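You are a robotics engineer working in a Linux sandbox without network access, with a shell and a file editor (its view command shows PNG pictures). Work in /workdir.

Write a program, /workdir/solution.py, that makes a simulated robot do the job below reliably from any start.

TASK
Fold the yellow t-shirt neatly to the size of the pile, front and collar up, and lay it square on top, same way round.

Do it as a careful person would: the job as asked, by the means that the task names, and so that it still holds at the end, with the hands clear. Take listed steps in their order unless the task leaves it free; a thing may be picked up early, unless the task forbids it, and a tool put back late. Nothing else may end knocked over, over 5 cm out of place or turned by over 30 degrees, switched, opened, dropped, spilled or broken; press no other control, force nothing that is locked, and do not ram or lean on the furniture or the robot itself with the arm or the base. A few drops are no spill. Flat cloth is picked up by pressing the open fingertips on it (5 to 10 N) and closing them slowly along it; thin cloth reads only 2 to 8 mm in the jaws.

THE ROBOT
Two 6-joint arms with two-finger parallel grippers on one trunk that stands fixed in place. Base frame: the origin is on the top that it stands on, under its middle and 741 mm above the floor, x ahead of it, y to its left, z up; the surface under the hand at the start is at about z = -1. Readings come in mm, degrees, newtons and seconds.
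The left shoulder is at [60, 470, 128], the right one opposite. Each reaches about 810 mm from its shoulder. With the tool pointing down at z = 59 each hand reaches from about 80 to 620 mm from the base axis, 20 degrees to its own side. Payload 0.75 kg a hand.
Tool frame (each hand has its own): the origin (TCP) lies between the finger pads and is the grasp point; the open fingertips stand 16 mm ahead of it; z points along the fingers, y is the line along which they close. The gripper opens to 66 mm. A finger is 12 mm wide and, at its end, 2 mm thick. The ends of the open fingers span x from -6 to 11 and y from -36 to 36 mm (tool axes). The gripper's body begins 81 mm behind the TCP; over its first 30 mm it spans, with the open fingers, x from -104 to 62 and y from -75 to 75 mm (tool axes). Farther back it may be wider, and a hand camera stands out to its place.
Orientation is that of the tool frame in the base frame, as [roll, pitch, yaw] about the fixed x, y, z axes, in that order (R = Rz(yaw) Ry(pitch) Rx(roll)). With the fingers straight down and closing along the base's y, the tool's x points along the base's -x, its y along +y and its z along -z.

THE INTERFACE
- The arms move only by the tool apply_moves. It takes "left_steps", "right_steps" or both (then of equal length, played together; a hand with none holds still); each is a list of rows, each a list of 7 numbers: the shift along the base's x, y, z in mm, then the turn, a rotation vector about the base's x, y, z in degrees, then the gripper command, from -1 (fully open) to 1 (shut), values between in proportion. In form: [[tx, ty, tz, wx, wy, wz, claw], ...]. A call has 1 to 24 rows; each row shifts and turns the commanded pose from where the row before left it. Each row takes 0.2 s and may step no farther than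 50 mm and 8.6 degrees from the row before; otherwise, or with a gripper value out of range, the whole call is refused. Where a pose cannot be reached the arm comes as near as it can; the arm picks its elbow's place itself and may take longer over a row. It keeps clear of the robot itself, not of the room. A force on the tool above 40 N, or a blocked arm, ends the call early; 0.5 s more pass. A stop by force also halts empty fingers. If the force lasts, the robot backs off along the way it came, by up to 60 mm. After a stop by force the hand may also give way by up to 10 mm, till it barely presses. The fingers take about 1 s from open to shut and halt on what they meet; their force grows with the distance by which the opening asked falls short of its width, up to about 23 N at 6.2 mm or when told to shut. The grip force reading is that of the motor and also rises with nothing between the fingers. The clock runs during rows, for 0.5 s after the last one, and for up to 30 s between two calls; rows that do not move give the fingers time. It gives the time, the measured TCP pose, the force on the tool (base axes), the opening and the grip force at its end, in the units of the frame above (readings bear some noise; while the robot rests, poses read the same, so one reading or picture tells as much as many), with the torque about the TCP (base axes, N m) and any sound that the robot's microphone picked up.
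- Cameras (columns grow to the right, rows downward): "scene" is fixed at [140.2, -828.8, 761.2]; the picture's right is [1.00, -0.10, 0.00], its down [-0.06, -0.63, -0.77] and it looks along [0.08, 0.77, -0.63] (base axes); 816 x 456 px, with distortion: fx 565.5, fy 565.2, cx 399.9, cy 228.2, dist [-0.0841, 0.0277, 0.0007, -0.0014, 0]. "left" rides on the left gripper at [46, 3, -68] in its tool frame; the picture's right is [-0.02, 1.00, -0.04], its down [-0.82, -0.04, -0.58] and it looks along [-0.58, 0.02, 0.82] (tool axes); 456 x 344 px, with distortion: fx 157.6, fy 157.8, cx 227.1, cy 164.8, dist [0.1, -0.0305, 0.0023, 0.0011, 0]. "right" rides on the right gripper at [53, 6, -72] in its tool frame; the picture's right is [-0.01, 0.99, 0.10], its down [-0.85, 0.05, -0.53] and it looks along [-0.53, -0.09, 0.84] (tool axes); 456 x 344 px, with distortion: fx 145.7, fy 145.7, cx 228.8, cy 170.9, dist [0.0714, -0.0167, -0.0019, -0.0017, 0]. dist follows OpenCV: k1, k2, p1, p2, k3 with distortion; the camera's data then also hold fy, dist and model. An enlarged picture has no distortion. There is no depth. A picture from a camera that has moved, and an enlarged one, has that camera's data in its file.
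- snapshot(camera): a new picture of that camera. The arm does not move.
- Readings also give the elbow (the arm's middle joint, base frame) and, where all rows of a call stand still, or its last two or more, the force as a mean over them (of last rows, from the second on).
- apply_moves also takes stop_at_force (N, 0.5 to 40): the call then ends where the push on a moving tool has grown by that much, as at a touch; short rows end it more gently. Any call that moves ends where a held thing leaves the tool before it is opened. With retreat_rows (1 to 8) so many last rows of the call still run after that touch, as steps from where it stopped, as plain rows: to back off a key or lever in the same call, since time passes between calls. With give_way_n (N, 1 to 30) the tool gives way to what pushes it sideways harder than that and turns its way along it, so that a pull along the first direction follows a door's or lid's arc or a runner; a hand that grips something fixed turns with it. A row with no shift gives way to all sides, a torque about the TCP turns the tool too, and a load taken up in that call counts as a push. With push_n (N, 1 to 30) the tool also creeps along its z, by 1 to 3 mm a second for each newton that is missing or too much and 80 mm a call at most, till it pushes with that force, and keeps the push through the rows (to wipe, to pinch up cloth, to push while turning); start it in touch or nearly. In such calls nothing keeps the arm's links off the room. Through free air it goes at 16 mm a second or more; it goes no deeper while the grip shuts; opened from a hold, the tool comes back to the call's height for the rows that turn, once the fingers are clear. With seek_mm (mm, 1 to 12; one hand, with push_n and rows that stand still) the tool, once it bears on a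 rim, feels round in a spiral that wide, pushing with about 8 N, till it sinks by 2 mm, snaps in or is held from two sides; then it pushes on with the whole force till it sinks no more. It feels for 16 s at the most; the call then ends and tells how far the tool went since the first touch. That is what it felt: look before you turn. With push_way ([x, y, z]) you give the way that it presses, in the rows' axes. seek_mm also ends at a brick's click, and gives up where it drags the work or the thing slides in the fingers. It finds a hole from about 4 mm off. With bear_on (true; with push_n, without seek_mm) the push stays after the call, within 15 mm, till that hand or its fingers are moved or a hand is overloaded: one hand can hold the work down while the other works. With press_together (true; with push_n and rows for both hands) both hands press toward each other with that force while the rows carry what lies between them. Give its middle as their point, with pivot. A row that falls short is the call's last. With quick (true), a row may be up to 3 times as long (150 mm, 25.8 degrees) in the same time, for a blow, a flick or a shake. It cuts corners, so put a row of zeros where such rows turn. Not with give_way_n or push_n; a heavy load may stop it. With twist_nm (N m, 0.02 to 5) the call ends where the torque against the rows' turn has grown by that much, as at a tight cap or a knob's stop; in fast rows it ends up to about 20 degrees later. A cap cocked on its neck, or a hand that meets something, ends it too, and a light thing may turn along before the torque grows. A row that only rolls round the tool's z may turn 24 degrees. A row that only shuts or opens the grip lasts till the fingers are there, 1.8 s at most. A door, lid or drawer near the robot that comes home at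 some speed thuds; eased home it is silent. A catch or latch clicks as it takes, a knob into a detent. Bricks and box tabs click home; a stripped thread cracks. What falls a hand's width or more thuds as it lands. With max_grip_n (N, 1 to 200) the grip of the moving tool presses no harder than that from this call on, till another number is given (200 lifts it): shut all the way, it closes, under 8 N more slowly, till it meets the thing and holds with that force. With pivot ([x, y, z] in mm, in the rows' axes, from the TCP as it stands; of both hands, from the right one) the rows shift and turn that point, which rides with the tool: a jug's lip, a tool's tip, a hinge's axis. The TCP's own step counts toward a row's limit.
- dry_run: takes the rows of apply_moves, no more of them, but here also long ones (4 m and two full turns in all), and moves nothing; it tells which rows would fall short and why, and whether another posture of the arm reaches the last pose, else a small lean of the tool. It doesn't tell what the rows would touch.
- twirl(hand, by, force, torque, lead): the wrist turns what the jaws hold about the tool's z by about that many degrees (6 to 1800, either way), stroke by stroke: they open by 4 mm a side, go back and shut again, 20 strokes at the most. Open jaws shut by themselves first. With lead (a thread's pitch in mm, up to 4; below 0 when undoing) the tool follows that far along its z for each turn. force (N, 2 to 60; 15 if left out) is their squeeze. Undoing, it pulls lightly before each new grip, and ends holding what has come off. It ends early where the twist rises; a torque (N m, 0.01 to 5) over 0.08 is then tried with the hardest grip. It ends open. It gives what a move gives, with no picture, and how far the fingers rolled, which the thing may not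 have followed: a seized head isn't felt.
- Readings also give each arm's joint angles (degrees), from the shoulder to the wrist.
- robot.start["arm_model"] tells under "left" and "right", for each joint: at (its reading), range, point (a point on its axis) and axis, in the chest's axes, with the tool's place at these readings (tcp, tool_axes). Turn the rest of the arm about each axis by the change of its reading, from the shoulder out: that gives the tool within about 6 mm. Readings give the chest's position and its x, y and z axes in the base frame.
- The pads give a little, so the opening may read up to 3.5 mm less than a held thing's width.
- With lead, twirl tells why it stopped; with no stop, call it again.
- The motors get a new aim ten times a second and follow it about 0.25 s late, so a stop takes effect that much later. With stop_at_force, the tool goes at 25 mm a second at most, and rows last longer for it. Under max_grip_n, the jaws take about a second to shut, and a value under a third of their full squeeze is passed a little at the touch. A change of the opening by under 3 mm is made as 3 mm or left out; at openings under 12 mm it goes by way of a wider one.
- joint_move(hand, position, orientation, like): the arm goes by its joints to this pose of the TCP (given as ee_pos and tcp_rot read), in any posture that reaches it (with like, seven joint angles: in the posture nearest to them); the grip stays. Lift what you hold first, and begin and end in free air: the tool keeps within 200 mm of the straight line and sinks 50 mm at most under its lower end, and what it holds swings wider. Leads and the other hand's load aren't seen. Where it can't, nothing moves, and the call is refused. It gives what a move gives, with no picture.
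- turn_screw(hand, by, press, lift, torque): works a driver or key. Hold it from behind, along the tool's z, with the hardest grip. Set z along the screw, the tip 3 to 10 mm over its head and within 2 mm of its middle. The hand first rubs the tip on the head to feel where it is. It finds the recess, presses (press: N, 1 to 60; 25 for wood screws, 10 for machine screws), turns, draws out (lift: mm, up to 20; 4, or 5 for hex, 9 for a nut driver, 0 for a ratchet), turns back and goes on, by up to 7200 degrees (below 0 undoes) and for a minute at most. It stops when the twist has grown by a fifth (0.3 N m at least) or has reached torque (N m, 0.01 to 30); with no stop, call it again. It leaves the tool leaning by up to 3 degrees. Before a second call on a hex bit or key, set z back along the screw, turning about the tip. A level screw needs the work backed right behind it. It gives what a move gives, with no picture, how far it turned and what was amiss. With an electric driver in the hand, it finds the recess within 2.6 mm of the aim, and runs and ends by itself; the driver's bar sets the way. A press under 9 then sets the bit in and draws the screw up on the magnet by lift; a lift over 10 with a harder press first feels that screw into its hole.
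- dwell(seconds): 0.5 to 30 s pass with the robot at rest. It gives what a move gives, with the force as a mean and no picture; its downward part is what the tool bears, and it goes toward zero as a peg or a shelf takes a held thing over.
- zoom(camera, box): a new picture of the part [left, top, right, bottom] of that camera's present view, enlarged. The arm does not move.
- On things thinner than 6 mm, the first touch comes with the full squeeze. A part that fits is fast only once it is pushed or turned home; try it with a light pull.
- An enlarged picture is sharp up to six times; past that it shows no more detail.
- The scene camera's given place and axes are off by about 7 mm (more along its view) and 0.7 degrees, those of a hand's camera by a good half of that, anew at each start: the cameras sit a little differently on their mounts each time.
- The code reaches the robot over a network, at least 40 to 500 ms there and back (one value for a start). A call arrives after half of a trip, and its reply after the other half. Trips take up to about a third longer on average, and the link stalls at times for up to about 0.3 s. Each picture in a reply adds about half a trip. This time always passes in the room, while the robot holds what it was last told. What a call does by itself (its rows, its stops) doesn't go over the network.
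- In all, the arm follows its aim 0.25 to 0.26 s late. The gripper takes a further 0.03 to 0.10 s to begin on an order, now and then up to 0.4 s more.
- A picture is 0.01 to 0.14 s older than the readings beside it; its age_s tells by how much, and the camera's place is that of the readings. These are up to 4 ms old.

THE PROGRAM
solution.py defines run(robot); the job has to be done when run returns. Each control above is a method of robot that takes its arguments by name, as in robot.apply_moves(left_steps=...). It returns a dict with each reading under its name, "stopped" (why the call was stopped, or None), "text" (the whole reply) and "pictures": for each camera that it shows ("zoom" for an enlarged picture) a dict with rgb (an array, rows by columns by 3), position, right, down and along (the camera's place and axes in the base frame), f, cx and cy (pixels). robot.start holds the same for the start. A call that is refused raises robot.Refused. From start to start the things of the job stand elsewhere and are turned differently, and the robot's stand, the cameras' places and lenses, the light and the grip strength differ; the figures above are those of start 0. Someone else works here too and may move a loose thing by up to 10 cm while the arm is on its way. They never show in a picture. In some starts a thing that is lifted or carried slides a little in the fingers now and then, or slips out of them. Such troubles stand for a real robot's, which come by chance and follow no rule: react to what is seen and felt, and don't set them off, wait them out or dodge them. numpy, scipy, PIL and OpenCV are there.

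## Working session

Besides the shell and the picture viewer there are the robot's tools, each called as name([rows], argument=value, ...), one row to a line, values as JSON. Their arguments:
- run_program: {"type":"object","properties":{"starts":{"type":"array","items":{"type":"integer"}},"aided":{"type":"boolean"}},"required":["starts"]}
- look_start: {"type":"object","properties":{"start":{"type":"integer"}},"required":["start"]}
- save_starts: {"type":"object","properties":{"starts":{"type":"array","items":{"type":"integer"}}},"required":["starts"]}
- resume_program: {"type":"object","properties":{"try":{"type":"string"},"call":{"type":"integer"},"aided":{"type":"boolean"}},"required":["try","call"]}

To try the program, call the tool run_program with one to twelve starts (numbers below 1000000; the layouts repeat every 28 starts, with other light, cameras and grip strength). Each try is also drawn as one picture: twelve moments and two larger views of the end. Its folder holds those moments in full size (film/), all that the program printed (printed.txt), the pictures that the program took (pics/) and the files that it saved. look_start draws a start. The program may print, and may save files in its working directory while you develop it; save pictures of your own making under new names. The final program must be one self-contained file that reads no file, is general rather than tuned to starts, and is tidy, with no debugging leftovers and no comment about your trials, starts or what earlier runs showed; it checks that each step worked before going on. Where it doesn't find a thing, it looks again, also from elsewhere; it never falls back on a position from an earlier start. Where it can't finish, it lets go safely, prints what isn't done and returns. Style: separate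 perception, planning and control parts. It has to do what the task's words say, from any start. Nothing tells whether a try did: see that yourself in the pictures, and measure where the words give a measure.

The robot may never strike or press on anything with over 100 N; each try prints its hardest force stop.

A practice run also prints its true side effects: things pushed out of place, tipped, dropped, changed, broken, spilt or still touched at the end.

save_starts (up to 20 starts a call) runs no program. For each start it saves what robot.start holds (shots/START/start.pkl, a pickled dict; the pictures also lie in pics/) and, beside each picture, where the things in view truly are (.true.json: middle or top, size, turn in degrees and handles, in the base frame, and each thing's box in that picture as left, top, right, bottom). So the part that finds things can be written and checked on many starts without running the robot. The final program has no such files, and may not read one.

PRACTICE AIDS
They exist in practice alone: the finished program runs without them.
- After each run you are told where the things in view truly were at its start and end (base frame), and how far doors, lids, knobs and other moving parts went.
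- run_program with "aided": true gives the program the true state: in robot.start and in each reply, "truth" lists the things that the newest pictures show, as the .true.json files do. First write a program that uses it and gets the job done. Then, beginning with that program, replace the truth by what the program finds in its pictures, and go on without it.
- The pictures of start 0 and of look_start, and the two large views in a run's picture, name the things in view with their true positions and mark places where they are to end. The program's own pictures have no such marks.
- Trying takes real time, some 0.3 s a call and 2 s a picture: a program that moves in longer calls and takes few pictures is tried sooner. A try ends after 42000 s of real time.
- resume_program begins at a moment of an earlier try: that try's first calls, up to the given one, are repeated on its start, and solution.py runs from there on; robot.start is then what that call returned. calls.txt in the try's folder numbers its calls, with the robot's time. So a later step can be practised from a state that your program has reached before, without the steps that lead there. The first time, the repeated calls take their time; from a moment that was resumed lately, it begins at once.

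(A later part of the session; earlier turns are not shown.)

View /workdir/runs/027_start107/film.png

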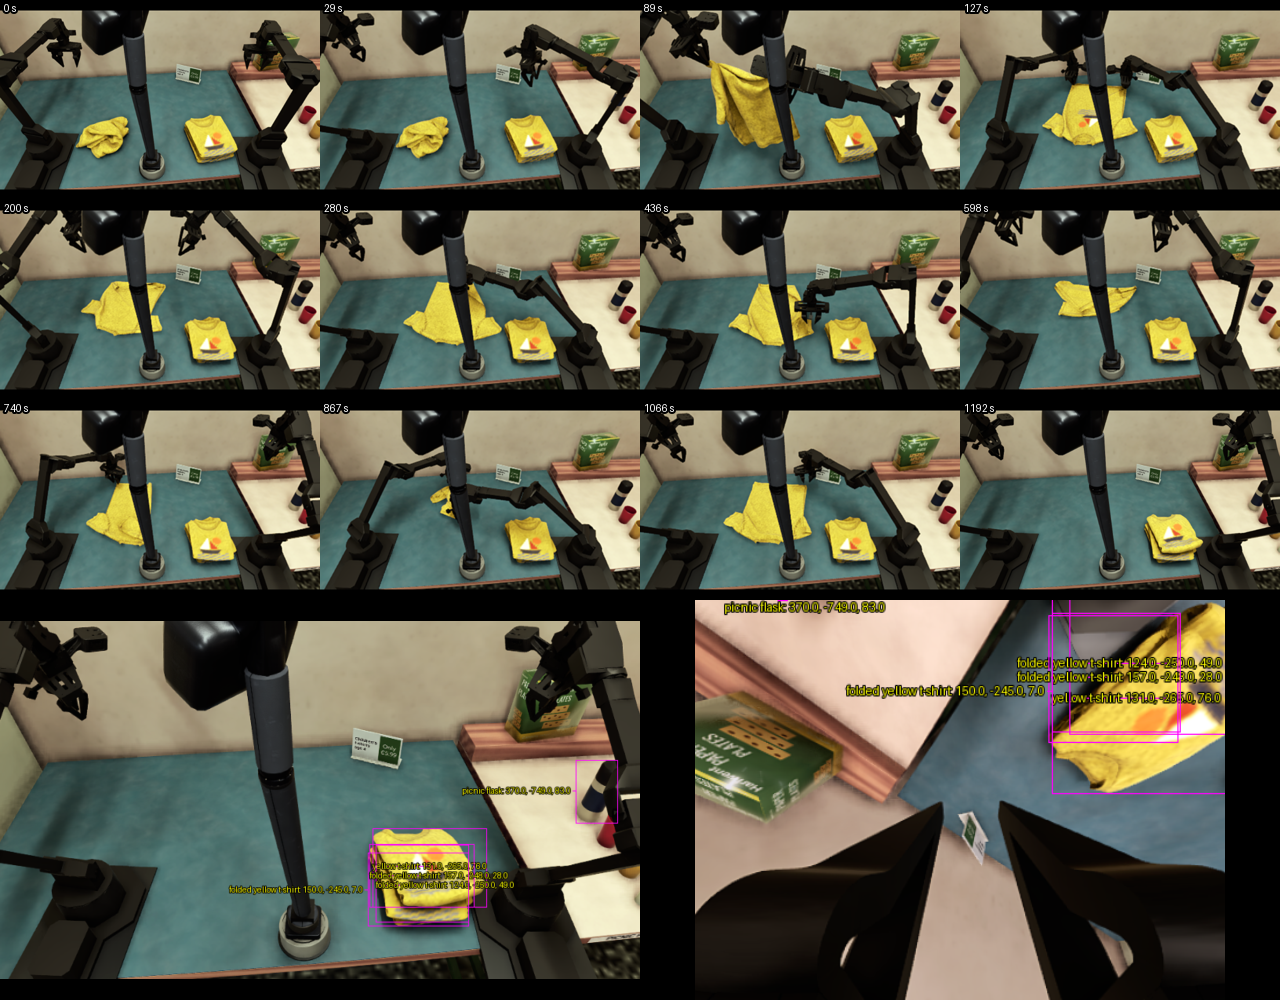

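```bash
cd /workdir; cat src/a_geometry.py src/b_cameras.py src/c_room.py
```

```text
"""Spreads a crumpled t-shirt, folds it to the size of the pile and lays it on top.

Lengths are in mm, angles in degrees, places in the base frame.  A hand's *pose* is six numbers:
the fingertips' place, the lean of the fingers from straight down (a vector in the table's plane)
and the yaw (the heading of the tool's -x side; the jaws close across it).
"""
import re
from contextlib import suppress
from dataclasses import dataclass, replace
from itertools import combinations

import cv2
import numpy as np
from scipy import ndimage
from scipy.optimize import least_squares
from scipy.spatial.transform import Rotation

HANDS = ("left", "right")
BOTH = np.array([True, True])
UP = np.array([0.0, 0.0, 1.0])


class Setback(Exception):
    """A step could not be planned or did not work; the job may go on after a new look."""


# ======================================================================================
# Geometry and the arms' kinematics
# ======================================================================================

SHOULDER = {"left": np.array([60.0, 470.0, 128.0]), "right": np.array([60.0, -470.0, 128.0])}
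SHOULDERS = np.array([SHOULDER[hand][:2] for hand in HANDS])
UPPER_ARM, FOREARM, WRIST_TO_TIP, TCP_TO_TIP = 305.9, 300.0, 216.0, 16.0


def norm(v):
    return np.linalg.norm(v, axis=-1)


def unit(v):
    return v / np.maximum(norm(v), 1e-9)[..., None]


def dot(a, b):
    return (a * b).sum(-1)


def heading(angle):
    return np.stack([np.cos(np.radians(angle)), np.sin(np.radians(angle))], -1)


def bearing(v):
    return np.degrees(np.arctan2(v[..., 1], v[..., 0]))


def leftward(v):
    return np.stack([-v[..., 1], v[..., 0]], -1)


def wrap(angle, period=360):
    return (angle + period / 2) % period - period / 2


def rotation(vector):
    return Rotation.from_rotvec(vector, degrees=True).as_matrix()


def only(k):
    return np.arange(2) == k


def raised(poses, height):
    return poses + np.array([0, 0, height, 0, 0, 0])


def outward(hand, place):
    """The bearing of a place from a hand's shoulder."""
    return bearing(place[..., :2] - SHOULDER[hand][:2])


@dataclass
class Frame:
    """A frame in the table's plane, with coordinates (along, to the left)."""
    origin: np.ndarray
    along: np.ndarray

    @property
    def axes(self):
        return np.array([self.along, leftward(self.along)])

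    def world(self, local):
        return self.origin + np.asarray(local, float) @ self.axes

    def local(self, world):
        return (np.asarray(world)[..., :2] - self.origin) @ self.axes.T

    def mirrored(self, world):
        """Where places get to when they are folded over the frame's first axis."""
        return self.world(self.local(world) * [1, -1])


def line_through(first, second):
    return Frame(first, unit(second - first))


def tool_axes(pose):
    """The tool's axes, as columns, for any array of poses."""
    tilt, side = np.radians(norm(pose[..., 3:5])), np.arctan2(pose[..., 4], pose[..., 3])
    roll = np.radians(pose[..., 5]) - side
    ct, st, cs, ss = np.cos(tilt), np.sin(tilt), np.cos(side), np.sin(side)
    cr, sr = np.cos(roll), np.sin(roll)
    x = -np.stack([cr * ct * cs - sr * ss, cr * ct * ss + sr * cs, cr * st], -1)
    z = np.stack([st * cs, st * ss, -ct], -1)
    return np.stack([x, np.cross(z, x), z], -1)


def pose_from(hand, tip, axes):
    lean = unit(axes[:2, 2]) * np.degrees(np.arccos(np.clip(-axes[2, 2], -1, 1)))
    upright = rotation([-lean[1], lean[0], 0]) @ axes
    radial = outward(hand, tip)
    return np.r_[tip, lean, radial + wrap(bearing(-upright[:, 0]) - radial)]


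def arm_links(hand, tip, axes):
    """Elbow, wrist and the normal of the arm's plane."""
    wrist = tip - WRIST_TO_TIP * axes[..., 2]
    line = wrist - SHOULDER[hand]
    span = np.clip(norm(line), 50, UPPER_ARM + FOREARM - 1)[..., None]
    normal = unit(np.cross(UP, line))
    ahead = (UPPER_ARM ** 2 + span ** 2 - FOREARM ** 2) / (2 * span)
    rise = np.sqrt(UPPER_ARM ** 2 - ahead ** 2) * np.cross(unit(line), normal)
    return SHOULDER[hand] + ahead * unit(line) + rise, wrist, normal


def turn_joints(hand, tip, axes, angles):
    """Where the tool gets to when each of the six joints turns on by a small angle."""
    elbow, wrist, normal = arm_links(hand, tip, axes)
    forearm = unit(wrist - elbow)
    joints = [(SHOULDER[hand], UP), (SHOULDER[hand], normal), (elbow, normal), (wrist, forearm),
              (wrist, unit(np.cross(forearm, axes[:, 2]))), (wrist, axes[:, 2])]
    turns = rotation([axis * angle for (_, axis), angle in zip(joints, angles)])
    for (point, _), turn in zip(joints[::-1], turns[::-1]):
        tip, axes = point + turn @ (tip - point), turn @ axes
    return tip, axes


def read_tool(reading, hand):
    """The fingertips' place and the tool's axes as the motors tell them."""
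    axes = Rotation.from_euler("xyz", reading[hand + "_tcp_rot"], degrees=True).as_matrix()
    return np.array(reading[hand + "_ee_pos"]) + TCP_TO_TIP * axes[:, 2], axes


# ======================================================================================
# Perception: cameras and their calibration
# ======================================================================================

CELL = 2.0
MAP_ORIGIN = np.array([-140.0, -620.0])
MAP = MAP_ORIGIN + CELL * np.moveaxis(np.mgrid[:470, :620], 0, -1)


def to_cells(points):
    """Places on the table as (column, row) of the map."""
    return ((np.asarray(points) - MAP_ORIGIN) / CELL)[..., ::-1]


def from_cells(cells):
    return MAP_ORIGIN + CELL * np.asarray(cells, float)[..., ::-1]


def sample(grid, points):
    """The values of a map at places on the table."""
    cells = np.moveaxis(to_cells(points)[..., ::-1], -1, 0)
    return ndimage.map_coordinates(grid.astype(np.float32), cells, order=1, mode="nearest")


class View:
    """A picture with its camera's pose, at first as it was read."""

    def __init__(self, camera, picture):
        self.camera, self.rgb = camera, np.ascontiguousarray(picture["rgb"], np.uint8)
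        self.place = self.read_place = np.array(picture["position"], float)
        axes = np.array([picture["right"], picture["down"], picture["along"]], float).T
        self.axes = self.read_axes = Rotation.from_matrix(axes).as_matrix()
        self.focal = np.array([picture["f"], picture.get("fy", picture["f"])])
        self.centre = np.array([picture["cx"], picture["cy"]])
        self.lens = picture.get("dist", [0] * 5)
        self.clear = np.ones(self.rgb.shape[:2], np.uint8)

    def distort(self, xy):
        k1, k2, p1, p2, k3 = self.lens
        x, y = xy[..., 0], xy[..., 1]
        r2 = np.minimum(x * x + y * y, 3.0)
        gain = 1 + r2 * (k1 + r2 * (k2 + r2 * k3))
        return np.stack([x * gain + 2 * p1 * x * y + p2 * (r2 + 2 * x * x),
                         y * gain + 2 * p2 * x * y + p1 * (r2 + 2 * y * y)], -1)

    def rays(self, pixels):
        """Directions of pixels in the camera's own axes."""
        seen = xy = (pixels - self.centre) / self.focal
        for _ in range(10):
            xy = xy + seen - self.distort(xy)
        return unit(np.c_[xy, np.ones(len(xy))])

    def from_above(self, height):
        """The picture laid on the map at a height, and where it shows anything."""
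        local = (np.dstack([MAP, np.full(MAP.shape[:2], height)]) - self.place) @ self.axes
        xy = local[..., :2] / np.maximum(local[..., 2:], 1e-3)
        pixels = self.centre + self.focal * self.distort(xy)
        pixels = np.where(norm(xy)[..., None] < 1.7, pixels, -9).astype(np.float32)
        seen = cv2.remap(self.clear * np.uint8(255), pixels, None, cv2.INTER_LINEAR) == 255
        return cv2.remap(self.rgb, pixels, None, cv2.INTER_CUBIC, None, cv2.BORDER_REPLICATE), seen


def find_features(view):
    """Rays and descriptors of features in the picture as it is, and as seen from above."""
    sift, found = cv2.SIFT_create(900, contrastThreshold=0.012), []
    for flat, (rgb, clear) in enumerate([(view.rgb, view.clear), view.from_above(0.0)]):
        mask = cv2.erode(clear.astype(np.uint8), np.ones((13, 13)))
        points, marks = sift.detectAndCompute(cv2.cvtColor(rgb, cv2.COLOR_RGB2GRAY), mask)
        if len(points) < 12:
            found.append(None)
            continue
        spots = np.array([point.pt for point in points]) - 0.25
        rays = view.rays(spots) if not flat else unit(
            (np.c_[from_cells(spots), np.zeros(len(spots))] - view.place) @ view.axes)
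        found.append((rays, np.sqrt(marks / marks.sum(1, keepdims=True))))
    return found


def match_views(views):
    """For each match of a feature, its two views' numbers and its two rays."""
    features, matcher = [find_features(view) for view in views], cv2.BFMatcher()
    numbers, rays = [], []
    for i, j in combinations(range(len(views)), 2):
        pair = np.array([
            (a[0][best.queryIdx], b[0][best.trainIdx])
            for a, b in zip(features[i], features[j]) if a and b
            for best, second in matcher.knnMatch(a[1], b[1], k=2)
            if best.distance < 0.75 * second.distance])
        if len(pair) < 14 or norm(views[i].place - views[j].place) < 40:
            continue
        flat = pair[..., :2] / pair[..., 2:]
        _, good = cv2.findEssentialMat(flat[:, 0].copy(), flat[:, 1].copy(), np.eye(3),
                                       cv2.RANSAC, 0.99, 0.008, 200)
        if good is not None and good.sum() >= 12:
            rays += list(pair[good.ravel() > 0])
            numbers += [(i, j)] * int(good.sum())
    if len(rays) < 200:
        raise Setback("the pictures have too little in common to calibrate the arms")
    return np.array(numbers), np.array(rays)


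class Calibration:
    """The zero errors of the joints and the errors of the cameras' mounts.

    Each camera has twelve numbers: its turn and its shift on its mount, and six joint offsets.
    """
    SPREAD = {"scene": np.r_[[0.5] * 3, [5.0] * 3, [0.0] * 6],
              **{hand: np.r_[[0.3] * 3, [2.5] * 3, 0.6, 0.5, 0.5, 3.5, 2.5, 2.5] for hand in HANDS}}
    PLAY = 0.15

    def __init__(self, start):
        self.errors = {camera: np.zeros(12) for camera in self.SPREAD}
        self.mounts, self.clear = {}, {}
        for hand in HANDS:
            view, (tip, axes) = View(hand, start["pictures"][hand]), read_tool(start, hand)
            self.mounts[hand] = axes.T @ (view.place - tip), axes.T @ view.axes

    def offsets(self, hand):
        return self.errors[hand][6:]

    def camera_pose(self, view, errors):
        place, axes = view.read_place, view.read_axes
        if view.camera in HANDS:
            shift, turn = self.mounts[view.camera]
            tool = axes @ turn.T
            tip, tool = turn_joints(view.camera, place - tool @ shift, tool, errors[6:])
            place, axes = tip + tool @ shift, tool @ turn
        return place + axes @ errors[3:6], axes @ rotation(errors[:3])

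    def correct(self, view):
        view.place, view.axes = self.camera_pose(view, self.errors[view.camera])
        view.clear = self.clear.get(view.camera, view.clear)
        return view

    def mask_fingers(self, views):
        """The open fingers are what is dark in nearly all pictures of a hand's camera."""
        for hand in HANDS:
            light = np.percentile([v.rgb.max(2) for v in views if v.camera == hand], 80, axis=0)
            dark = light < 0.7 * np.percentile(light[:len(light) // 3], 15)
            dark = ndimage.binary_opening(dark, iterations=2)
            low = np.arange(len(dark))[:, None] > 0.8 * len(dark)
            fingers = ndimage.binary_fill_holes(ndimage.binary_propagation(dark & low, mask=dark))
            self.clear[hand] = 1 - cv2.dilate(fingers.astype(np.uint8), np.ones((13, 13)))

    def sensitivity(self, views):
        """How each view's turn and place change with the unknowns, each in units of its spread."""
        cameras = list(self.SPREAD)
        slopes = np.zeros((len(views), 6, 36 + 3 * len(views)))
        for i, view in enumerate(views):
            errors = self.errors[view.camera]
            place, axes = self.camera_pose(view, errors)
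            for k, step in enumerate(np.diag(self.SPREAD[view.camera]) / 100):
                moved, turned = self.camera_pose(view, errors + step)
                change = np.r_[Rotation.from_matrix(turned @ axes.T).as_rotvec(), moved - place]
                slopes[i, :, 12 * cameras.index(view.camera) + k] = 100 * change
            slopes[i, :3, 36 + 3 * i:39 + 3 * i] = np.radians(self.PLAY) * np.eye(3)
        return slopes.reshape(6 * len(views), -1)

    def fit(self, views):
        """Finds the errors under which matched rays meet; gives the points where they do."""
        self.mask_fingers(views)
        numbers, rays = match_views([self.correct(view) for view in views])
        unknowns, each = np.zeros(36 + 3 * len(views)), np.arange(len(rays))
        for tolerance in np.radians([4, 3, 2, 1.5, 1, 0.7, 0.5, 0.3, 0.2, 0.2] + [0.15] * 8):
            for k, camera in enumerate(self.SPREAD):
                self.errors[camera] = unknowns[12 * k:12 * k + 12] * self.SPREAD[camera]
            for view, play in zip(views, unknowns[36:].reshape(-1, 3)):
                view.axes = rotation(self.PLAY * play) @ self.correct(view).axes
            places = np.array([view.place for view in views])[numbers]
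            a, b = np.einsum("mkij,mkj->kmi", np.array([v.axes for v in views])[numbers], rays)
            base = places[:, 1] - places[:, 0]
            scale = np.hypot(norm(np.cross(base, a)), norm(np.cross(base, b)))
            normal = np.cross(a, b)
            miss = dot(base, normal) / scale
            slopes = np.zeros((len(rays), len(views), 6))
            slopes[each, numbers[:, 0]] = np.c_[np.cross(a, np.cross(b, base)), -normal]
            slopes[each, numbers[:, 1]] = np.c_[np.cross(b, np.cross(base, a)), normal]
            slopes = slopes.reshape(len(rays), -1) / scale[:, None] @ self.sensitivity(views)
            weighted = slopes.T * 0.5 / (tolerance ** 2 + miss ** 2)
            unknowns -= np.linalg.solve(weighted @ slopes + np.eye(len(unknowns)),
                                        weighted @ miss + unknowns)
        depth = dot(np.cross(base, b), normal) / dot(normal, normal)
        good = (abs(miss) < 2 * tolerance) & (norm(normal) > 0.2) & (depth > 0)
        return (places[:, 0] + depth[:, None] * a)[good]


# ======================================================================================
# Perception: the table, the wall and the pile
# ======================================================================================

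def yellowness(rgb):
    """Well above zero on the cloth, about zero on what is grey, below zero on the table."""
    rgb = rgb.astype(np.float32)
    return (rgb[..., :2].min(-1) - rgb[..., 2]) / (rgb.max(-1) + 25)


def yellow_maps(views, height):
    """Each view's yellowness on the map, NaN where it sees nothing."""
    above = [view.from_above(height) for view in views]
    return np.array([np.where(seen, cv2.GaussianBlur(yellowness(rgb), (0, 0), 1), np.nan)
                     for rgb, seen in above])


def cloth_mask(yellow):
    warm = yellow[yellow > 0.12]
    mask = yellow > (max(0.45 * np.median(warm), 0.1) if warm.size else 1)
    return ndimage.binary_opening(ndimage.binary_fill_holes(mask), iterations=2)


def blobs(mask, least):
    """The connected parts of a mask of at least that area, the largest first."""
    labels, _ = ndimage.label(mask)
    areas = np.bincount(labels.ravel())[1:] * CELL ** 2
    return [labels == k + 1 for k in np.argsort(-areas) if areas[k] >= least]


def outline_of(mask):
    """The edge of a blob, counterclockwise, with a point every CELL."""
    contours, _ = cv2.findContours(mask.astype(np.uint8), cv2.RETR_EXTERNAL, cv2.CHAIN_APPROX_NONE)
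    points = from_cells(max(contours, key=len)[:, 0])
    points = ndimage.gaussian_filter1d(points, 1.2, axis=0, mode="wrap")
    points = np.r_[points, points[:1]]
    run_length = np.r_[0, np.cumsum(norm(np.diff(points, axis=0)))]
    steps = np.arange(0, run_length[-1], CELL)
    return np.stack([np.interp(steps, run_length, values) for values in points.T], -1)


def signed_distance(mask):
    """Distance from a mask's edge, positive inside."""
    return CELL * (ndimage.distance_transform_edt(mask) - ndimage.distance_transform_edt(~mask))


@dataclass
class Block:
    """A rectangle on the table with a height; of a folded shirt, the frame points to the collar."""
    frame: Frame
    size: np.ndarray
    top: float

    def gap(self, points):
        """Distance outside the rectangle, seen from above."""
        beyond = abs(self.frame.local(points)) - self.size / 2
        return norm(np.maximum(beyond, 0)) + np.minimum(beyond.max(-1), 0)

    def loaded(self):
        """The room that it may take up with a shirt on it."""
        return Block(self.frame, self.size + 40, self.top + 40)


def fit_block(mask, top, toward):
    """The rectangle round a blob, squared with its edges and pointing nearest to a direction."""
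    edge = outline_of(mask)
    chords = bearing(np.roll(edge, -15, 0) - np.roll(edge, 15, 0))
    angle = bearing(heading(4 * chords).sum(0)) / 4
    angle = bearing(toward) + wrap(angle - bearing(toward), 90)
    sides = wrap(chords - angle, 180)
    frame = Frame(np.zeros(2), heading(angle + np.median(sides[abs(sides) < 20])))
    low, high = np.percentile(frame.local(edge), [1, 99], axis=0)
    return Block(Frame(frame.world((low + high) / 2), frame.along), high - low + CELL, top)


@dataclass
class Room:
    table: float = 0.0
    wall: Frame = None          # on the table's far edge, pointing into the wall
    bare: np.ndarray = None     # where the table was seen bare
    things: np.ndarray = None   # points of other things that stand on the table
    pile: Block = None
    sample: object = None       # the look of the pile's own top shirt

    def before_wall(self):
        return self.wall.local(MAP)[..., 0] < -10


def find_wall(bare):
    """The straight far edge of the bare table."""
    columns = np.flatnonzero((bare.sum(0) > 60) & (abs(MAP[0, :, 1]) < 480))
    x, y = MAP[len(bare) - 1 - bare[::-1, columns].argmax(0), columns].T
    start, slope = least_squares(lambda p: p[0] + p[1] * y - x, [np.median(x), 0], loss="soft_l1").x
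    return Frame(np.array([start, 0.0]), unit(np.array([1.0, -slope])))


def carve(views, height):
    """The yellowness that most views agree on, so that what stands up casts no shadow."""
    maps = np.sort(yellow_maps(views, height), axis=0)
    return np.take_along_axis(maps, np.isfinite(maps).sum(0)[None] // 4, 0)[0]


def map_room(views, points):
    """The table, what stands on it and a first estimate of the pile, from many views."""
    yellow = carve(views, 0.0)
    cold = np.nanmedian(yellow[norm(MAP - [330, 0]) < 350])
    tables = blobs(ndimage.binary_opening(yellow < 0.5 * cold, iterations=2), 1e5)
    if not tables:
        raise Setback("the table was not found")
    room = Room(wall=find_wall(tables[0]), bare=tables[0])
    inside = room.before_wall() & (abs(MAP[..., 1]) < 520) & (MAP[..., 0] > -70)
    cloth = ndimage.binary_closing(cloth_mask(np.where(inside, yellow, -1)), iterations=8)
    on_cloth = signed_distance(ndimage.binary_fill_holes(cloth))

    # The pile is the stretch of cloth whose points lie most nearly at one height.
    points = points[(sample(on_cloth, points[:, :2]) > 0) & (abs(points[:, 2] - 85) < 70)]
    if len(points) < 30:
        raise Setback("the pile was not found")
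    seeds = points[::len(points) // 400 + 1]
    near = norm(seeds[:, None, :2] - points[:, :2]) < 110
    even = near & (abs(seeds[:, None, 2] - points[:, 2]) < 6)
    flat = points[even[(even.sum(1) / (near.sum(1) + 30)).argmax()]]
    top, middle = np.median(flat[:, 2]), flat[:, :2].mean(0)
    tops = cloth_mask(np.where(inside & (norm(MAP - middle) < 220), carve(views, top), -1))
    tops = blobs(ndimage.binary_opening(tops, iterations=5), 1e4)
    if not tops:
        raise Setback("the pile was not found")
    room.pile = fit_block(min(tops, key=lambda blob: norm(MAP[blob].mean(0) - middle)), top, heading(0))

    others = inside & (room.wall.local(MAP)[..., 0] < -20) & (MAP[..., 0] > 200) & ~room.bare
    others = ndimage.binary_opening(others & (on_cloth < -30) & (room.pile.gap(MAP) > 30), iterations=4)
    room.things = MAP[::12, ::12][others[::12, ::12]]
    return room


def lobes(mask):
    """The large parts of a mask, cut apart at its narrow places."""
    cores, count = ndimage.label(signed_distance(mask) > 30)
    nearest = cores[tuple(ndimage.distance_transform_edt(cores == 0, return_indices=True)[1])]
    return [blob for k in range(count) for blob in blobs(mask & (nearest == k + 1), 1e4)]


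def convex(mask):
    hull = cv2.convexHull(np.argwhere(mask)[:, ::-1].astype(np.int32))
    return cv2.fillConvexPoly(np.zeros(mask.shape, np.uint8), hull, 1) > 0


class PileTop:
    """What lies uppermost on the pile, from pictures taken above it: its outline and its print."""

    def __init__(self, views, room, height):
        maps = yellow_maps(views, height)
        self.yellow = np.nansum(maps, 0) / np.maximum(np.isfinite(maps).sum(0), 1)
        near = room.before_wall() & (room.pile.gap(MAP) < 130)
        self.plain = plain = np.percentile(self.yellow[near], 95)
        cloth = ndimage.binary_closing(near & (self.yellow > max(0.35 * plain, 0.1)), iterations=3)
        found = lobes(ndimage.binary_opening(ndimage.binary_fill_holes(cloth), iterations=3))
        if not found:
            raise Setback("the pile was not found")
        self.mask = convex(max(found, key=lambda blob: (room.pile.gap(MAP[blob]) < 0).sum()))
        self.print = MAP[(self.yellow < 0.45 * plain) & (signed_distance(self.mask) > 20)]
        if len(self.print) < 50:
            raise Setback("no print shows on the pile")

    def block(self, top):
        """A shirt's print lies away from its collar."""
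        return fit_block(self.mask, top, MAP[self.mask].mean(0) - self.print.mean(0))

    def frame_like(self, other, frame):
        """The frame that stands to this print as a given one does to the print of another shirt."""
        low, high = np.percentile(frame.local(other.print), [1, 99], axis=0)

        def patch(top, frame, rim):
            grid = np.mgrid[low[0] - rim:high[0] + rim + 20:CELL, low[1] - rim:high[1] + rim:CELL]
            return sample(top.yellow, frame.world(np.moveaxis(grid, 0, -1)))

        fits = []
        for angle in range(-24, 25):
            turned = Frame(frame.origin, heading(bearing(frame.along) + angle))
            scores = cv2.matchTemplate(patch(self, turned, 60), patch(other, frame, 0), cv2.TM_CCOEFF_NORMED)
            _, score, _, cell = cv2.minMaxLoc(scores)
            fits.append((score, Frame(turned.world(CELL * np.array(cell[::-1]) - 60), turned.along)))
        return max(fits, key=lambda fit: fit[0])
```

```bash
cd /workdir; cat src/d_shirt.py src/e_motion.py
```

```text
# ======================================================================================
# Perception: the shirt
# ======================================================================================

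# A t-shirt's usual measures, in lengths and widths of a folded one.
SHIRT_LENGTH, BODY_WIDTH, SLEEVE_SPAN = 1.92, 1.7, 2.5


@dataclass
class Corner:
    index: int
    place: np.ndarray
    inward: np.ndarray
    sharpness: float


def span(pair):
    return norm(pair[0].place - pair[1].place)


def find_shirt(views, room):
    """The largest piece of cloth of the pile's colour on the table beside it, if there is any."""
    maps = yellow_maps(views, room.table + 3)
    for view, yellow in zip(views, maps):
        share = (room.pile.top - room.table) / (view.place[2] - room.table)
        for part in (share, share / 2):
            yellow[room.pile.gap(MAP + part * (view.place[:2] - MAP)) < 12] = np.nan
    inside = room.before_wall() & (room.pile.gap(MAP) > 16) & (MAP[..., 0] > -70)
    inside &= (norm(MAP) > 45) & (abs(MAP[..., 1]) < 540)
    yellow = np.where(inside, np.fmin.reduce(maps), -1)
    found = [blob for blob in blobs(cloth_mask(yellow), 1.2e4)
             if np.nanmedian(yellow[blob]) > 0.45 * room.sample.plain]
    return Shirt(found[0], yellow) if found else None


class Shirt:
    """The shirt's outline on the table, and whether its print shows."""

    def __init__(self, mask, yellow):
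        self.mask, self.edge, self.depth = mask, outline_of(mask), signed_distance(mask)
        self.centre, self.area, self.known = MAP[mask].mean(0), mask.sum() * CELL ** 2, yellow > -1
        plain = np.nanmedian(yellow[mask])
        self.printed = (yellow[self.depth > 12] < 0.45 * plain).sum() * CELL ** 2 > 500
        self.corners = self.find_corners()

    def shift_seen(self, view, place, height, least):
        """How far from its place on the map a close view shows a stretch of the edge."""
        yellow = np.nan_to_num(yellow_maps([view], height)[0])
        cloth = (yellow > 0.2).astype(float) - (yellow < -0.12)
        near = self.known & (norm(MAP - place) < 55)
        shifts = np.mgrid[-24:25, -24:25].reshape(2, -1).T
        seen = sample(cloth, MAP[near] + shifts[:, None])
        match = seen @ np.clip(self.depth[near] / 3, -1, 1) / (abs(seen).sum(1) + 1)
        best = (match - 2e-4 * dot(shifts, shifts)).argmax()
        if match[best] < least:
            raise Setback("the shirt is not where it was seen")
        return shifts[best]

    def corner_at(self, index, reach=14):
        before, place, after = self.edge[(index + np.array([-reach, 0, reach])) % len(self.edge)]
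        return Corner(index, place, leftward(unit(after - before)),
                      wrap(bearing(after - place) - bearing(place - before)))

    def find_corners(self):
        corners = [self.corner_at(i) for i in range(len(self.edge))]
        peaks = ndimage.maximum_filter1d([c.sharpness for c in corners], 25, mode="wrap")
        return [c for c, peak in zip(corners, peaks) if c.sharpness >= max(peak, 28)]

    def corner_near(self, place):
        return min(self.corners, key=lambda c: norm(c.place - place) - 0.3 * c.sharpness)

    def stretch(self, first, last):
        """The edge from one index on to another."""
        return self.edge[(first + np.arange((last - first) % len(self.edge) + 1)) % len(self.edge)]

    def tips(self):
        """Pairs of pointed ends, those that lie farthest apart first."""
        return sorted(combinations(self.corners, 2), reverse=True,
                      key=lambda pair: span(pair) + 0.5 * (pair[0].sharpness + pair[1].sharpness))

    def free_ends(self, held):
        """The two outer corners of the end that trailed when the shirt was laid out."""
        across = unit(held[0] - held[1])
        frame = Frame(held.mean(0), leftward(across) * np.sign(leftward(across) @ (self.centre - held[0])))
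        length = frame.local(self.edge)[:, 0].max()
        far = [c for c in self.corners if frame.local(c.place)[0] > 0.5 * length] or self.corners
        return [max(far, key=lambda c: frame.local(c.place) @ heading(angle) + 0.2 * c.sharpness)
                for angle in (55, -55)]

    def sleeves(self, held):
        """Both sleeves' ends, after the shirt was laid out by two places of which one is a sleeve.

        The other sleeve shows by the notch of its armpit.
        """
        hull = np.sort(cv2.convexHull(self.edge.astype(np.float32), returnPoints=False).ravel())
        notches = []
        for first, last in zip(hull, np.roll(hull, -1)):
            part = self.stretch(first, last)
            depth = line_through(part[0], part[-1]).local(part)[:, 1].max()
            ends = [self.corner_near(end) for end in part[[0, -1]]]
            ends = [end for end in ends if norm(held - end.place).min() > 110]
            if depth > 15 and len(ends) == 2:
                cuff = min(ends, key=lambda end: norm(held - end.place).min())
                notches.append((depth, cuff))
        return self.with_held(max(notches, key=lambda notch: notch[0])[1], held) if notches else None

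    def with_held(self, corner, held):
        """A corner, paired with the farther of those by which the shirt was laid out."""
        other = held[norm(held - corner.place).argmax()]
        return corner, self.corner_near(other + 20 * unit(other - self.centre))

    def hem(self, width, facing, least):
        """The ends of a straight edge of about that width between two square corners."""
        best, best_score = None, least
        for a in self.corners:
            for b in self.corners:
                length = norm(b.place - a.place)
                if not 0.72 * width < length < 1.15 * width:
                    continue
                frame = line_through(a.place, b.place)
                bow = abs(frame.local(self.stretch(a.index, b.index))[:, 1]).max()
                grid = np.stack(np.meshgrid([-35, 20, length - 20, length + 35], np.arange(20, 140, 10)), -1)
                cover = sample(self.mask, frame.world(grid)).mean(0) @ [-0.5, 0.5, 0.5, -0.5]
                score = (cover - bow / 150 - abs(length / width - 1)
                         - 0.5 * (1 + leftward(frame.along) @ facing))
                if score > best_score:
                    best, best_score = (a, b), score
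        return best

    def axis(self, toward):
        """Of the spread shirt, a frame at the hem's middle that points to the collar, and the length."""
        frame = Frame(self.centre, toward)
        for _ in range(2):
            hem = np.median([frame.local(self.edge_at(frame, 1, v, -1))[0] for v in range(-80, 81, 20)])
            middles = [self.middle_at(frame, u) for u in hem + np.arange(40, 211, 10)]
            slope, middle = np.polyfit(*frame.local(middles).T, 1)
            frame = Frame(frame.world((hem, middle + slope * hem)), unit([1, slope] @ frame.axes))
        length = np.mean([frame.local(self.edge_at(frame, 1, v, 1))[0] for v in (-40, 0, 40)])
        across = frame.local(self.edge)[:, 1]
        collar = frame.local([self.extreme([1, 0.1 * side] @ frame.axes, abs(across - 50 * side) < 22)
                              for side in (1, -1)])
        return line_through(frame.origin, frame.world((length, collar[:, 1].mean()))), length

    def width_at(self, frame, along):
        return norm(self.edge_at(frame, 0, along, 1) - self.edge_at(frame, 0, along, -1))

    def middle_at(self, frame, along):
        return (self.edge_at(frame, 0, along, 1) + self.edge_at(frame, 0, along, -1)) / 2

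    def extreme(self, direction, part=slice(None)):
        """The place on the edge, or on a part of it, that lies farthest in a direction."""
        return self.edge[part][(self.edge[part] @ direction).argmax()]

    def edge_at(self, frame, axis, value, side):
        """The outermost place on one side at which one of a frame's coordinates has a value."""
        local = frame.local(self.edge)
        return self.edge[(side * local[:, 1 - axis] - 20 * abs(local[:, axis] - value)).argmax()]

    def side_grip(self, frame, length, part, side):
        """Where to take a side edge: just below the sleeve's tip, or just above the hem."""
        upper = frame.local(self.edge)[:, 0] > length / 2
        slant, step, half = {"sleeve": (0.45, -16, upper), "hem": (-1, 13, ~upper)}[part]
        tip = self.extreme([slant, side] @ frame.axes, half)
        return self.edge_at(frame, 0, frame.local(tip)[0] + step, side)


# ======================================================================================
# Perception: whether a step has worked
# ======================================================================================

def lies_flat(shirt, pile, toward):
    """Spread out at full length, back up, the collar toward a direction."""
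    length, width = pile.size * [SHIRT_LENGTH, BODY_WIDTH]
    if shirt.printed or not shirt.hem(width, -toward, 0.7):
        return False
    frame, seen = shirt.axis(toward)
    return seen > 0.965 * length and min(shirt.width_at(frame, u) for u in (50, 200)) > 0.9 * width


def is_strip(shirt, pile, toward):
    """Both sides folded in: about as wide as the pile, and filling its rectangle."""
    strip = fit_block(shirt.mask, 0, toward)
    hem = shirt.width_at(strip.frame, 40 - strip.size[0] / 2)
    return (strip.size[0] > 0.95 * SHIRT_LENGTH * pile.size[0] and hem > 0.6 * pile.size[1]
            and -28 < strip.size[1] - pile.size[1] < 14 and shirt.area > 0.78 * strip.size.prod())


def is_parcel(shirt, pile, toward):
    """Folded to about the pile's size, and filling its rectangle."""
    size = fit_block(shirt.mask, 0, toward).size
    return (abs(size - pile.size - [0, -8]) < 21).all() and shirt.area > 0.8 * size.prod()


def lies_square(views, room, allowed):
    """Nothing hangs far over the pile's edges, and the print lies as that of the shirt below does."""
    pile = room.pile
    top = PileTop(views, room, pile.top + 20)
    local = pile.frame.local(MAP[top.mask])
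    overhang = np.array([local.max(0), -local.min(0)]) - pile.size / 2
    oversize = overhang.sum(0) - 6      # the pile's size leaves out the tips that count here
    likeness, frame = top.frame_like(room.sample, pile.frame)
    ends = np.outer([0.4, -0.4], [pile.size[0], 0])
    astray = abs(pile.frame.local(frame.world(ends)) - ends)
    return likeness > 0.7 and max(overhang.max(), oversize.max(), astray.max()) < allowed


# ======================================================================================
# Planning: postures and paths of the arms
# ======================================================================================

# The gripper as balls: place from the fingertips in the tool's axes, and radius.
GRIPPER = np.array([[0, 15, -14, 10], [0, -15, -14, 10], [0, 24, -58, 19], [0, -24, -58, 19],
                    [0, 44, -108, 27], [0, -44, -108, 27], [42, 0, -104, 28], [-35, 0, -125, 30],
                    [-76, 0, -118, 31], [0, 0, -160, 42]], float)
FOREARM_BALLS = np.linspace(0, 1, 6)[:, None]
RADII = np.r_[GRIPPER[:, 3], [40] * len(FOREARM_BALLS)]
# The robot's own body: the leaning mast, and upright drums given as x, y, radius and top.
MAST_FOOT, MAST_WAY, MAST_RADIUS = np.array([24.0, 0.0, 0.0]), unit(np.array([-0.344, 0.0, 1.0])), 25
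DRUMS = np.array([[-7, 0, 58, 59], [73, 470, 104, 81], [73, -470, 104, 81],
                  [65, 470, 55, 160], [65, -470, 55, 160]], float)
BODY_RESERVE = np.r_[0, 0, [12] * (len(RADII) - 2)]
PILE_LEEWAY = np.r_[14, 14, 7, 7, [0] * (len(RADII) - 4)]     # the fingers have to work close to the pile
THING_HEIGHT, THING_RADIUS = 115, 24
MARGIN = 14
OPEN_ROOM = np.array([260, -np.inf, 220, -np.inf, -np.inf, -np.inf])


def solid_gap(beside, above):
    """The distance from an upright solid, given the distances from its side and from its top."""
    return np.where(np.minimum(beside, above) > 0, np.hypot(beside, above), np.maximum(beside, above))


def filled(poses, shift, turn):
    """Poses with others put between them, so that no step is longer than a shift or a turn."""
    result = [poses[0]]
    for a, b in zip(poses, poses[1:]):
        count = max(norm((b - a)[:, :3]).max() / shift, norm((b - a)[:, 3:]).max() / turn)
        result += list(np.linspace(a, b, int(count) + 2)[1:])
    return np.array(result)


class Planner:
    """Turns wished poses of both hands (arrays ... x 2 x 6) into ones that are in reach and clear."""

    def __init__(self, room):
        self.room = room

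    def joint_excess(self, hand, axes, elbow, wrist, normal):
        """By how much the arm is past each of its limits, less a reserve."""
        upper, line, fore = elbow - SHOULDER[hand], wrist - SHOULDER[hand], unit(wrist - elbow)
        x, y, z = np.moveaxis(axes, -1, 0)
        shoulder = np.degrees(np.arctan2(dot(upper, np.cross(normal, UP)), upper[..., 2]))
        swivel = np.degrees(np.arctan2(dot(z, normal), dot(z, np.cross(normal, fore))))
        pitch = np.degrees(np.arccos(np.clip(dot(z, fore), -1, 1)))
        roll = np.degrees(np.arctan2(dot(fore, y), -dot(fore, x)))
        return 2 * np.stack([norm(line) - 591, 75 - norm(line[..., :2]), shoulder - 76, pitch - 118,
                             18 - pitch, abs(swivel) - 90, abs(roll) - 155], -1)

    def room_gaps(self, balls):
        """The gaps between an arm's balls and everything that stands still."""
        room = self.room
        mast = norm(np.cross(balls - MAST_FOOT, MAST_WAY)) - MAST_RADIUS
        drums = solid_gap(norm(balls[..., None, :2] - DRUMS[:, :2]) - DRUMS[:, 2],
                          balls[..., 2:] - DRUMS[:, 3])
        gaps = [np.minimum(mast, drums.min(-1)) - RADII - BODY_RESERVE,
                (balls[..., 2] - room.table - RADII)[..., 4:]]
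        if room.wall is not None:
            gaps.append(-room.wall.local(balls)[..., 0] - RADII)
        if room.pile is not None:
            gap = solid_gap(room.pile.gap(balls), balls[..., 2] - room.pile.top)
            gaps.append(gap - RADII + PILE_LEEWAY)
        if room.things is not None and len(room.things):
            beside = norm(balls[..., None, :2] - room.things).min(-1)
            above = np.maximum(balls[..., 2] - room.table - THING_HEIGHT + THING_RADIUS, 0)
            gaps.append(np.hypot(beside, above) - THING_RADIUS - RADII)
        return np.concatenate(gaps, -1)

    def faults(self, poses):
        """All ways in which poses eat into the reserves; up to MARGIN is still safe."""
        faults, arms = [], []
        for k, hand in enumerate(HANDS):
            tip, axes = poses[..., k, :3], tool_axes(poses[..., k, :])
            elbow, wrist, normal = arm_links(hand, tip, axes)
            arms.append(np.concatenate([
                tip[..., None, :] + GRIPPER[:, :3] @ np.swapaxes(axes, -1, -2),
                wrist[..., None, :] + FOREARM_BALLS * (elbow - wrist)[..., None, :]], -2))
            wound = abs(poses[..., k, 5] - outward(hand, tip))[..., None]
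            faults += [self.joint_excess(hand, axes, elbow, wrist, normal), 2 * (wound - 158),
                       MARGIN - self.room_gaps(arms[k])]
        between = (norm(arms[0][..., None, :] - arms[1][..., None, :, :]) - RADII).min(-1) - RADII
        return np.maximum(np.concatenate(faults + [MARGIN + 4 - between], -1), 0)

    def settle(self, wished, moving, level=0.0, guess=None):
        """Leans and turns the moving hands as little as makes each pair of poses safe.

        level weighs the wish that both fingertips be at one height.
        """
        free = np.eye(12).reshape(12, 2, 6)[np.outer(moving, [0, 0, 0, 1, 1, 1]).ravel() > 0]

        def misses(poses):
            change = (poses - wished)[..., 3:] * [0.25, 0.25, 0.4]
            return np.concatenate([change.reshape(*poses.shape[:-2], 6), 3 * self.faults(poses),
                                   level * np.degrees(tool_axes(poses)[..., 2, 1])], -1)

        poses = wished if guess is None else guess
        each = np.arange(len(poses))
        for _ in range(40):
            miss = misses(poses)
            slopes = np.moveaxis(misses(poses + 0.05 * free[:, None]) - miss, 0, 1) / 0.05
            step = np.linalg.solve(slopes @ np.swapaxes(slopes, 1, 2), -slopes @ miss[..., None])[..., 0]
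            step = np.tensordot(step / np.maximum(norm(step) / 10, 1)[:, None], free, 1)
            tries = poses + np.multiply.outer([0, 0.05, 0.3, 1], step)
            best = tries[norm(misses(tries)).argmin(0), each]
            poses, change = best, abs(best - poses).max()
            if change < 0.02:
                break
        return poses

    def is_safe(self, poses):
        return self.faults(poses).max() < MARGIN - 3

    def track(self, start, waypoints, moving):
        """Closely spaced safe poses from a start through waypoints."""
        settled = [start]
        for wished in np.where(moving[:, None], waypoints, start):
            radial = bearing(wished[:, :2] - SHOULDERS)
            wished[moving, 5] = np.clip(wished[:, 5], radial - 153, radial + 153)[moving]
            leaning_on = np.c_[wished[:, :3], settled[-1][:, 3:5], wished[:, 5]]
            tries = self.settle(wished, moving, guess=np.array([wished, leaning_on]))
            costs = 10 * self.faults(tries).max(-1) + norm((tries - leaning_on).reshape(2, -1))
            settled.append(tries[costs.argmin()])
        coarse = filled(settled, 40, 15)
        track = filled([start, *self.settle(coarse[1:], moving)], 10, 2)
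        if self.faults(track).max() > max(MARGIN - 3, self.faults(start).max() + 1):
            raise Setback("no safe way for the arms was found")
        return track

    def patient_track(self, start, waypoints, moving):
        """A track that feels its way in short steps if long ones lead astray."""
        with suppress(Setback):
            return self.track(start, waypoints, moving)
        return self.track(start, filled([start, *waypoints], 20, 10)[1:], moving)

    def free_track(self, start, goal, moving):
        """A track for empty hands, by way of the open room ahead if the straight one isn't safe."""
        out, back = (np.maximum(pose, OPEN_ROOM) for pose in (start, goal))
        for detour in ([], [out], [back]):
            with suppress(Setback):
                return self.track(start, detour + [goal], moving)
        return self.track(start, [out, back, goal], moving)
```

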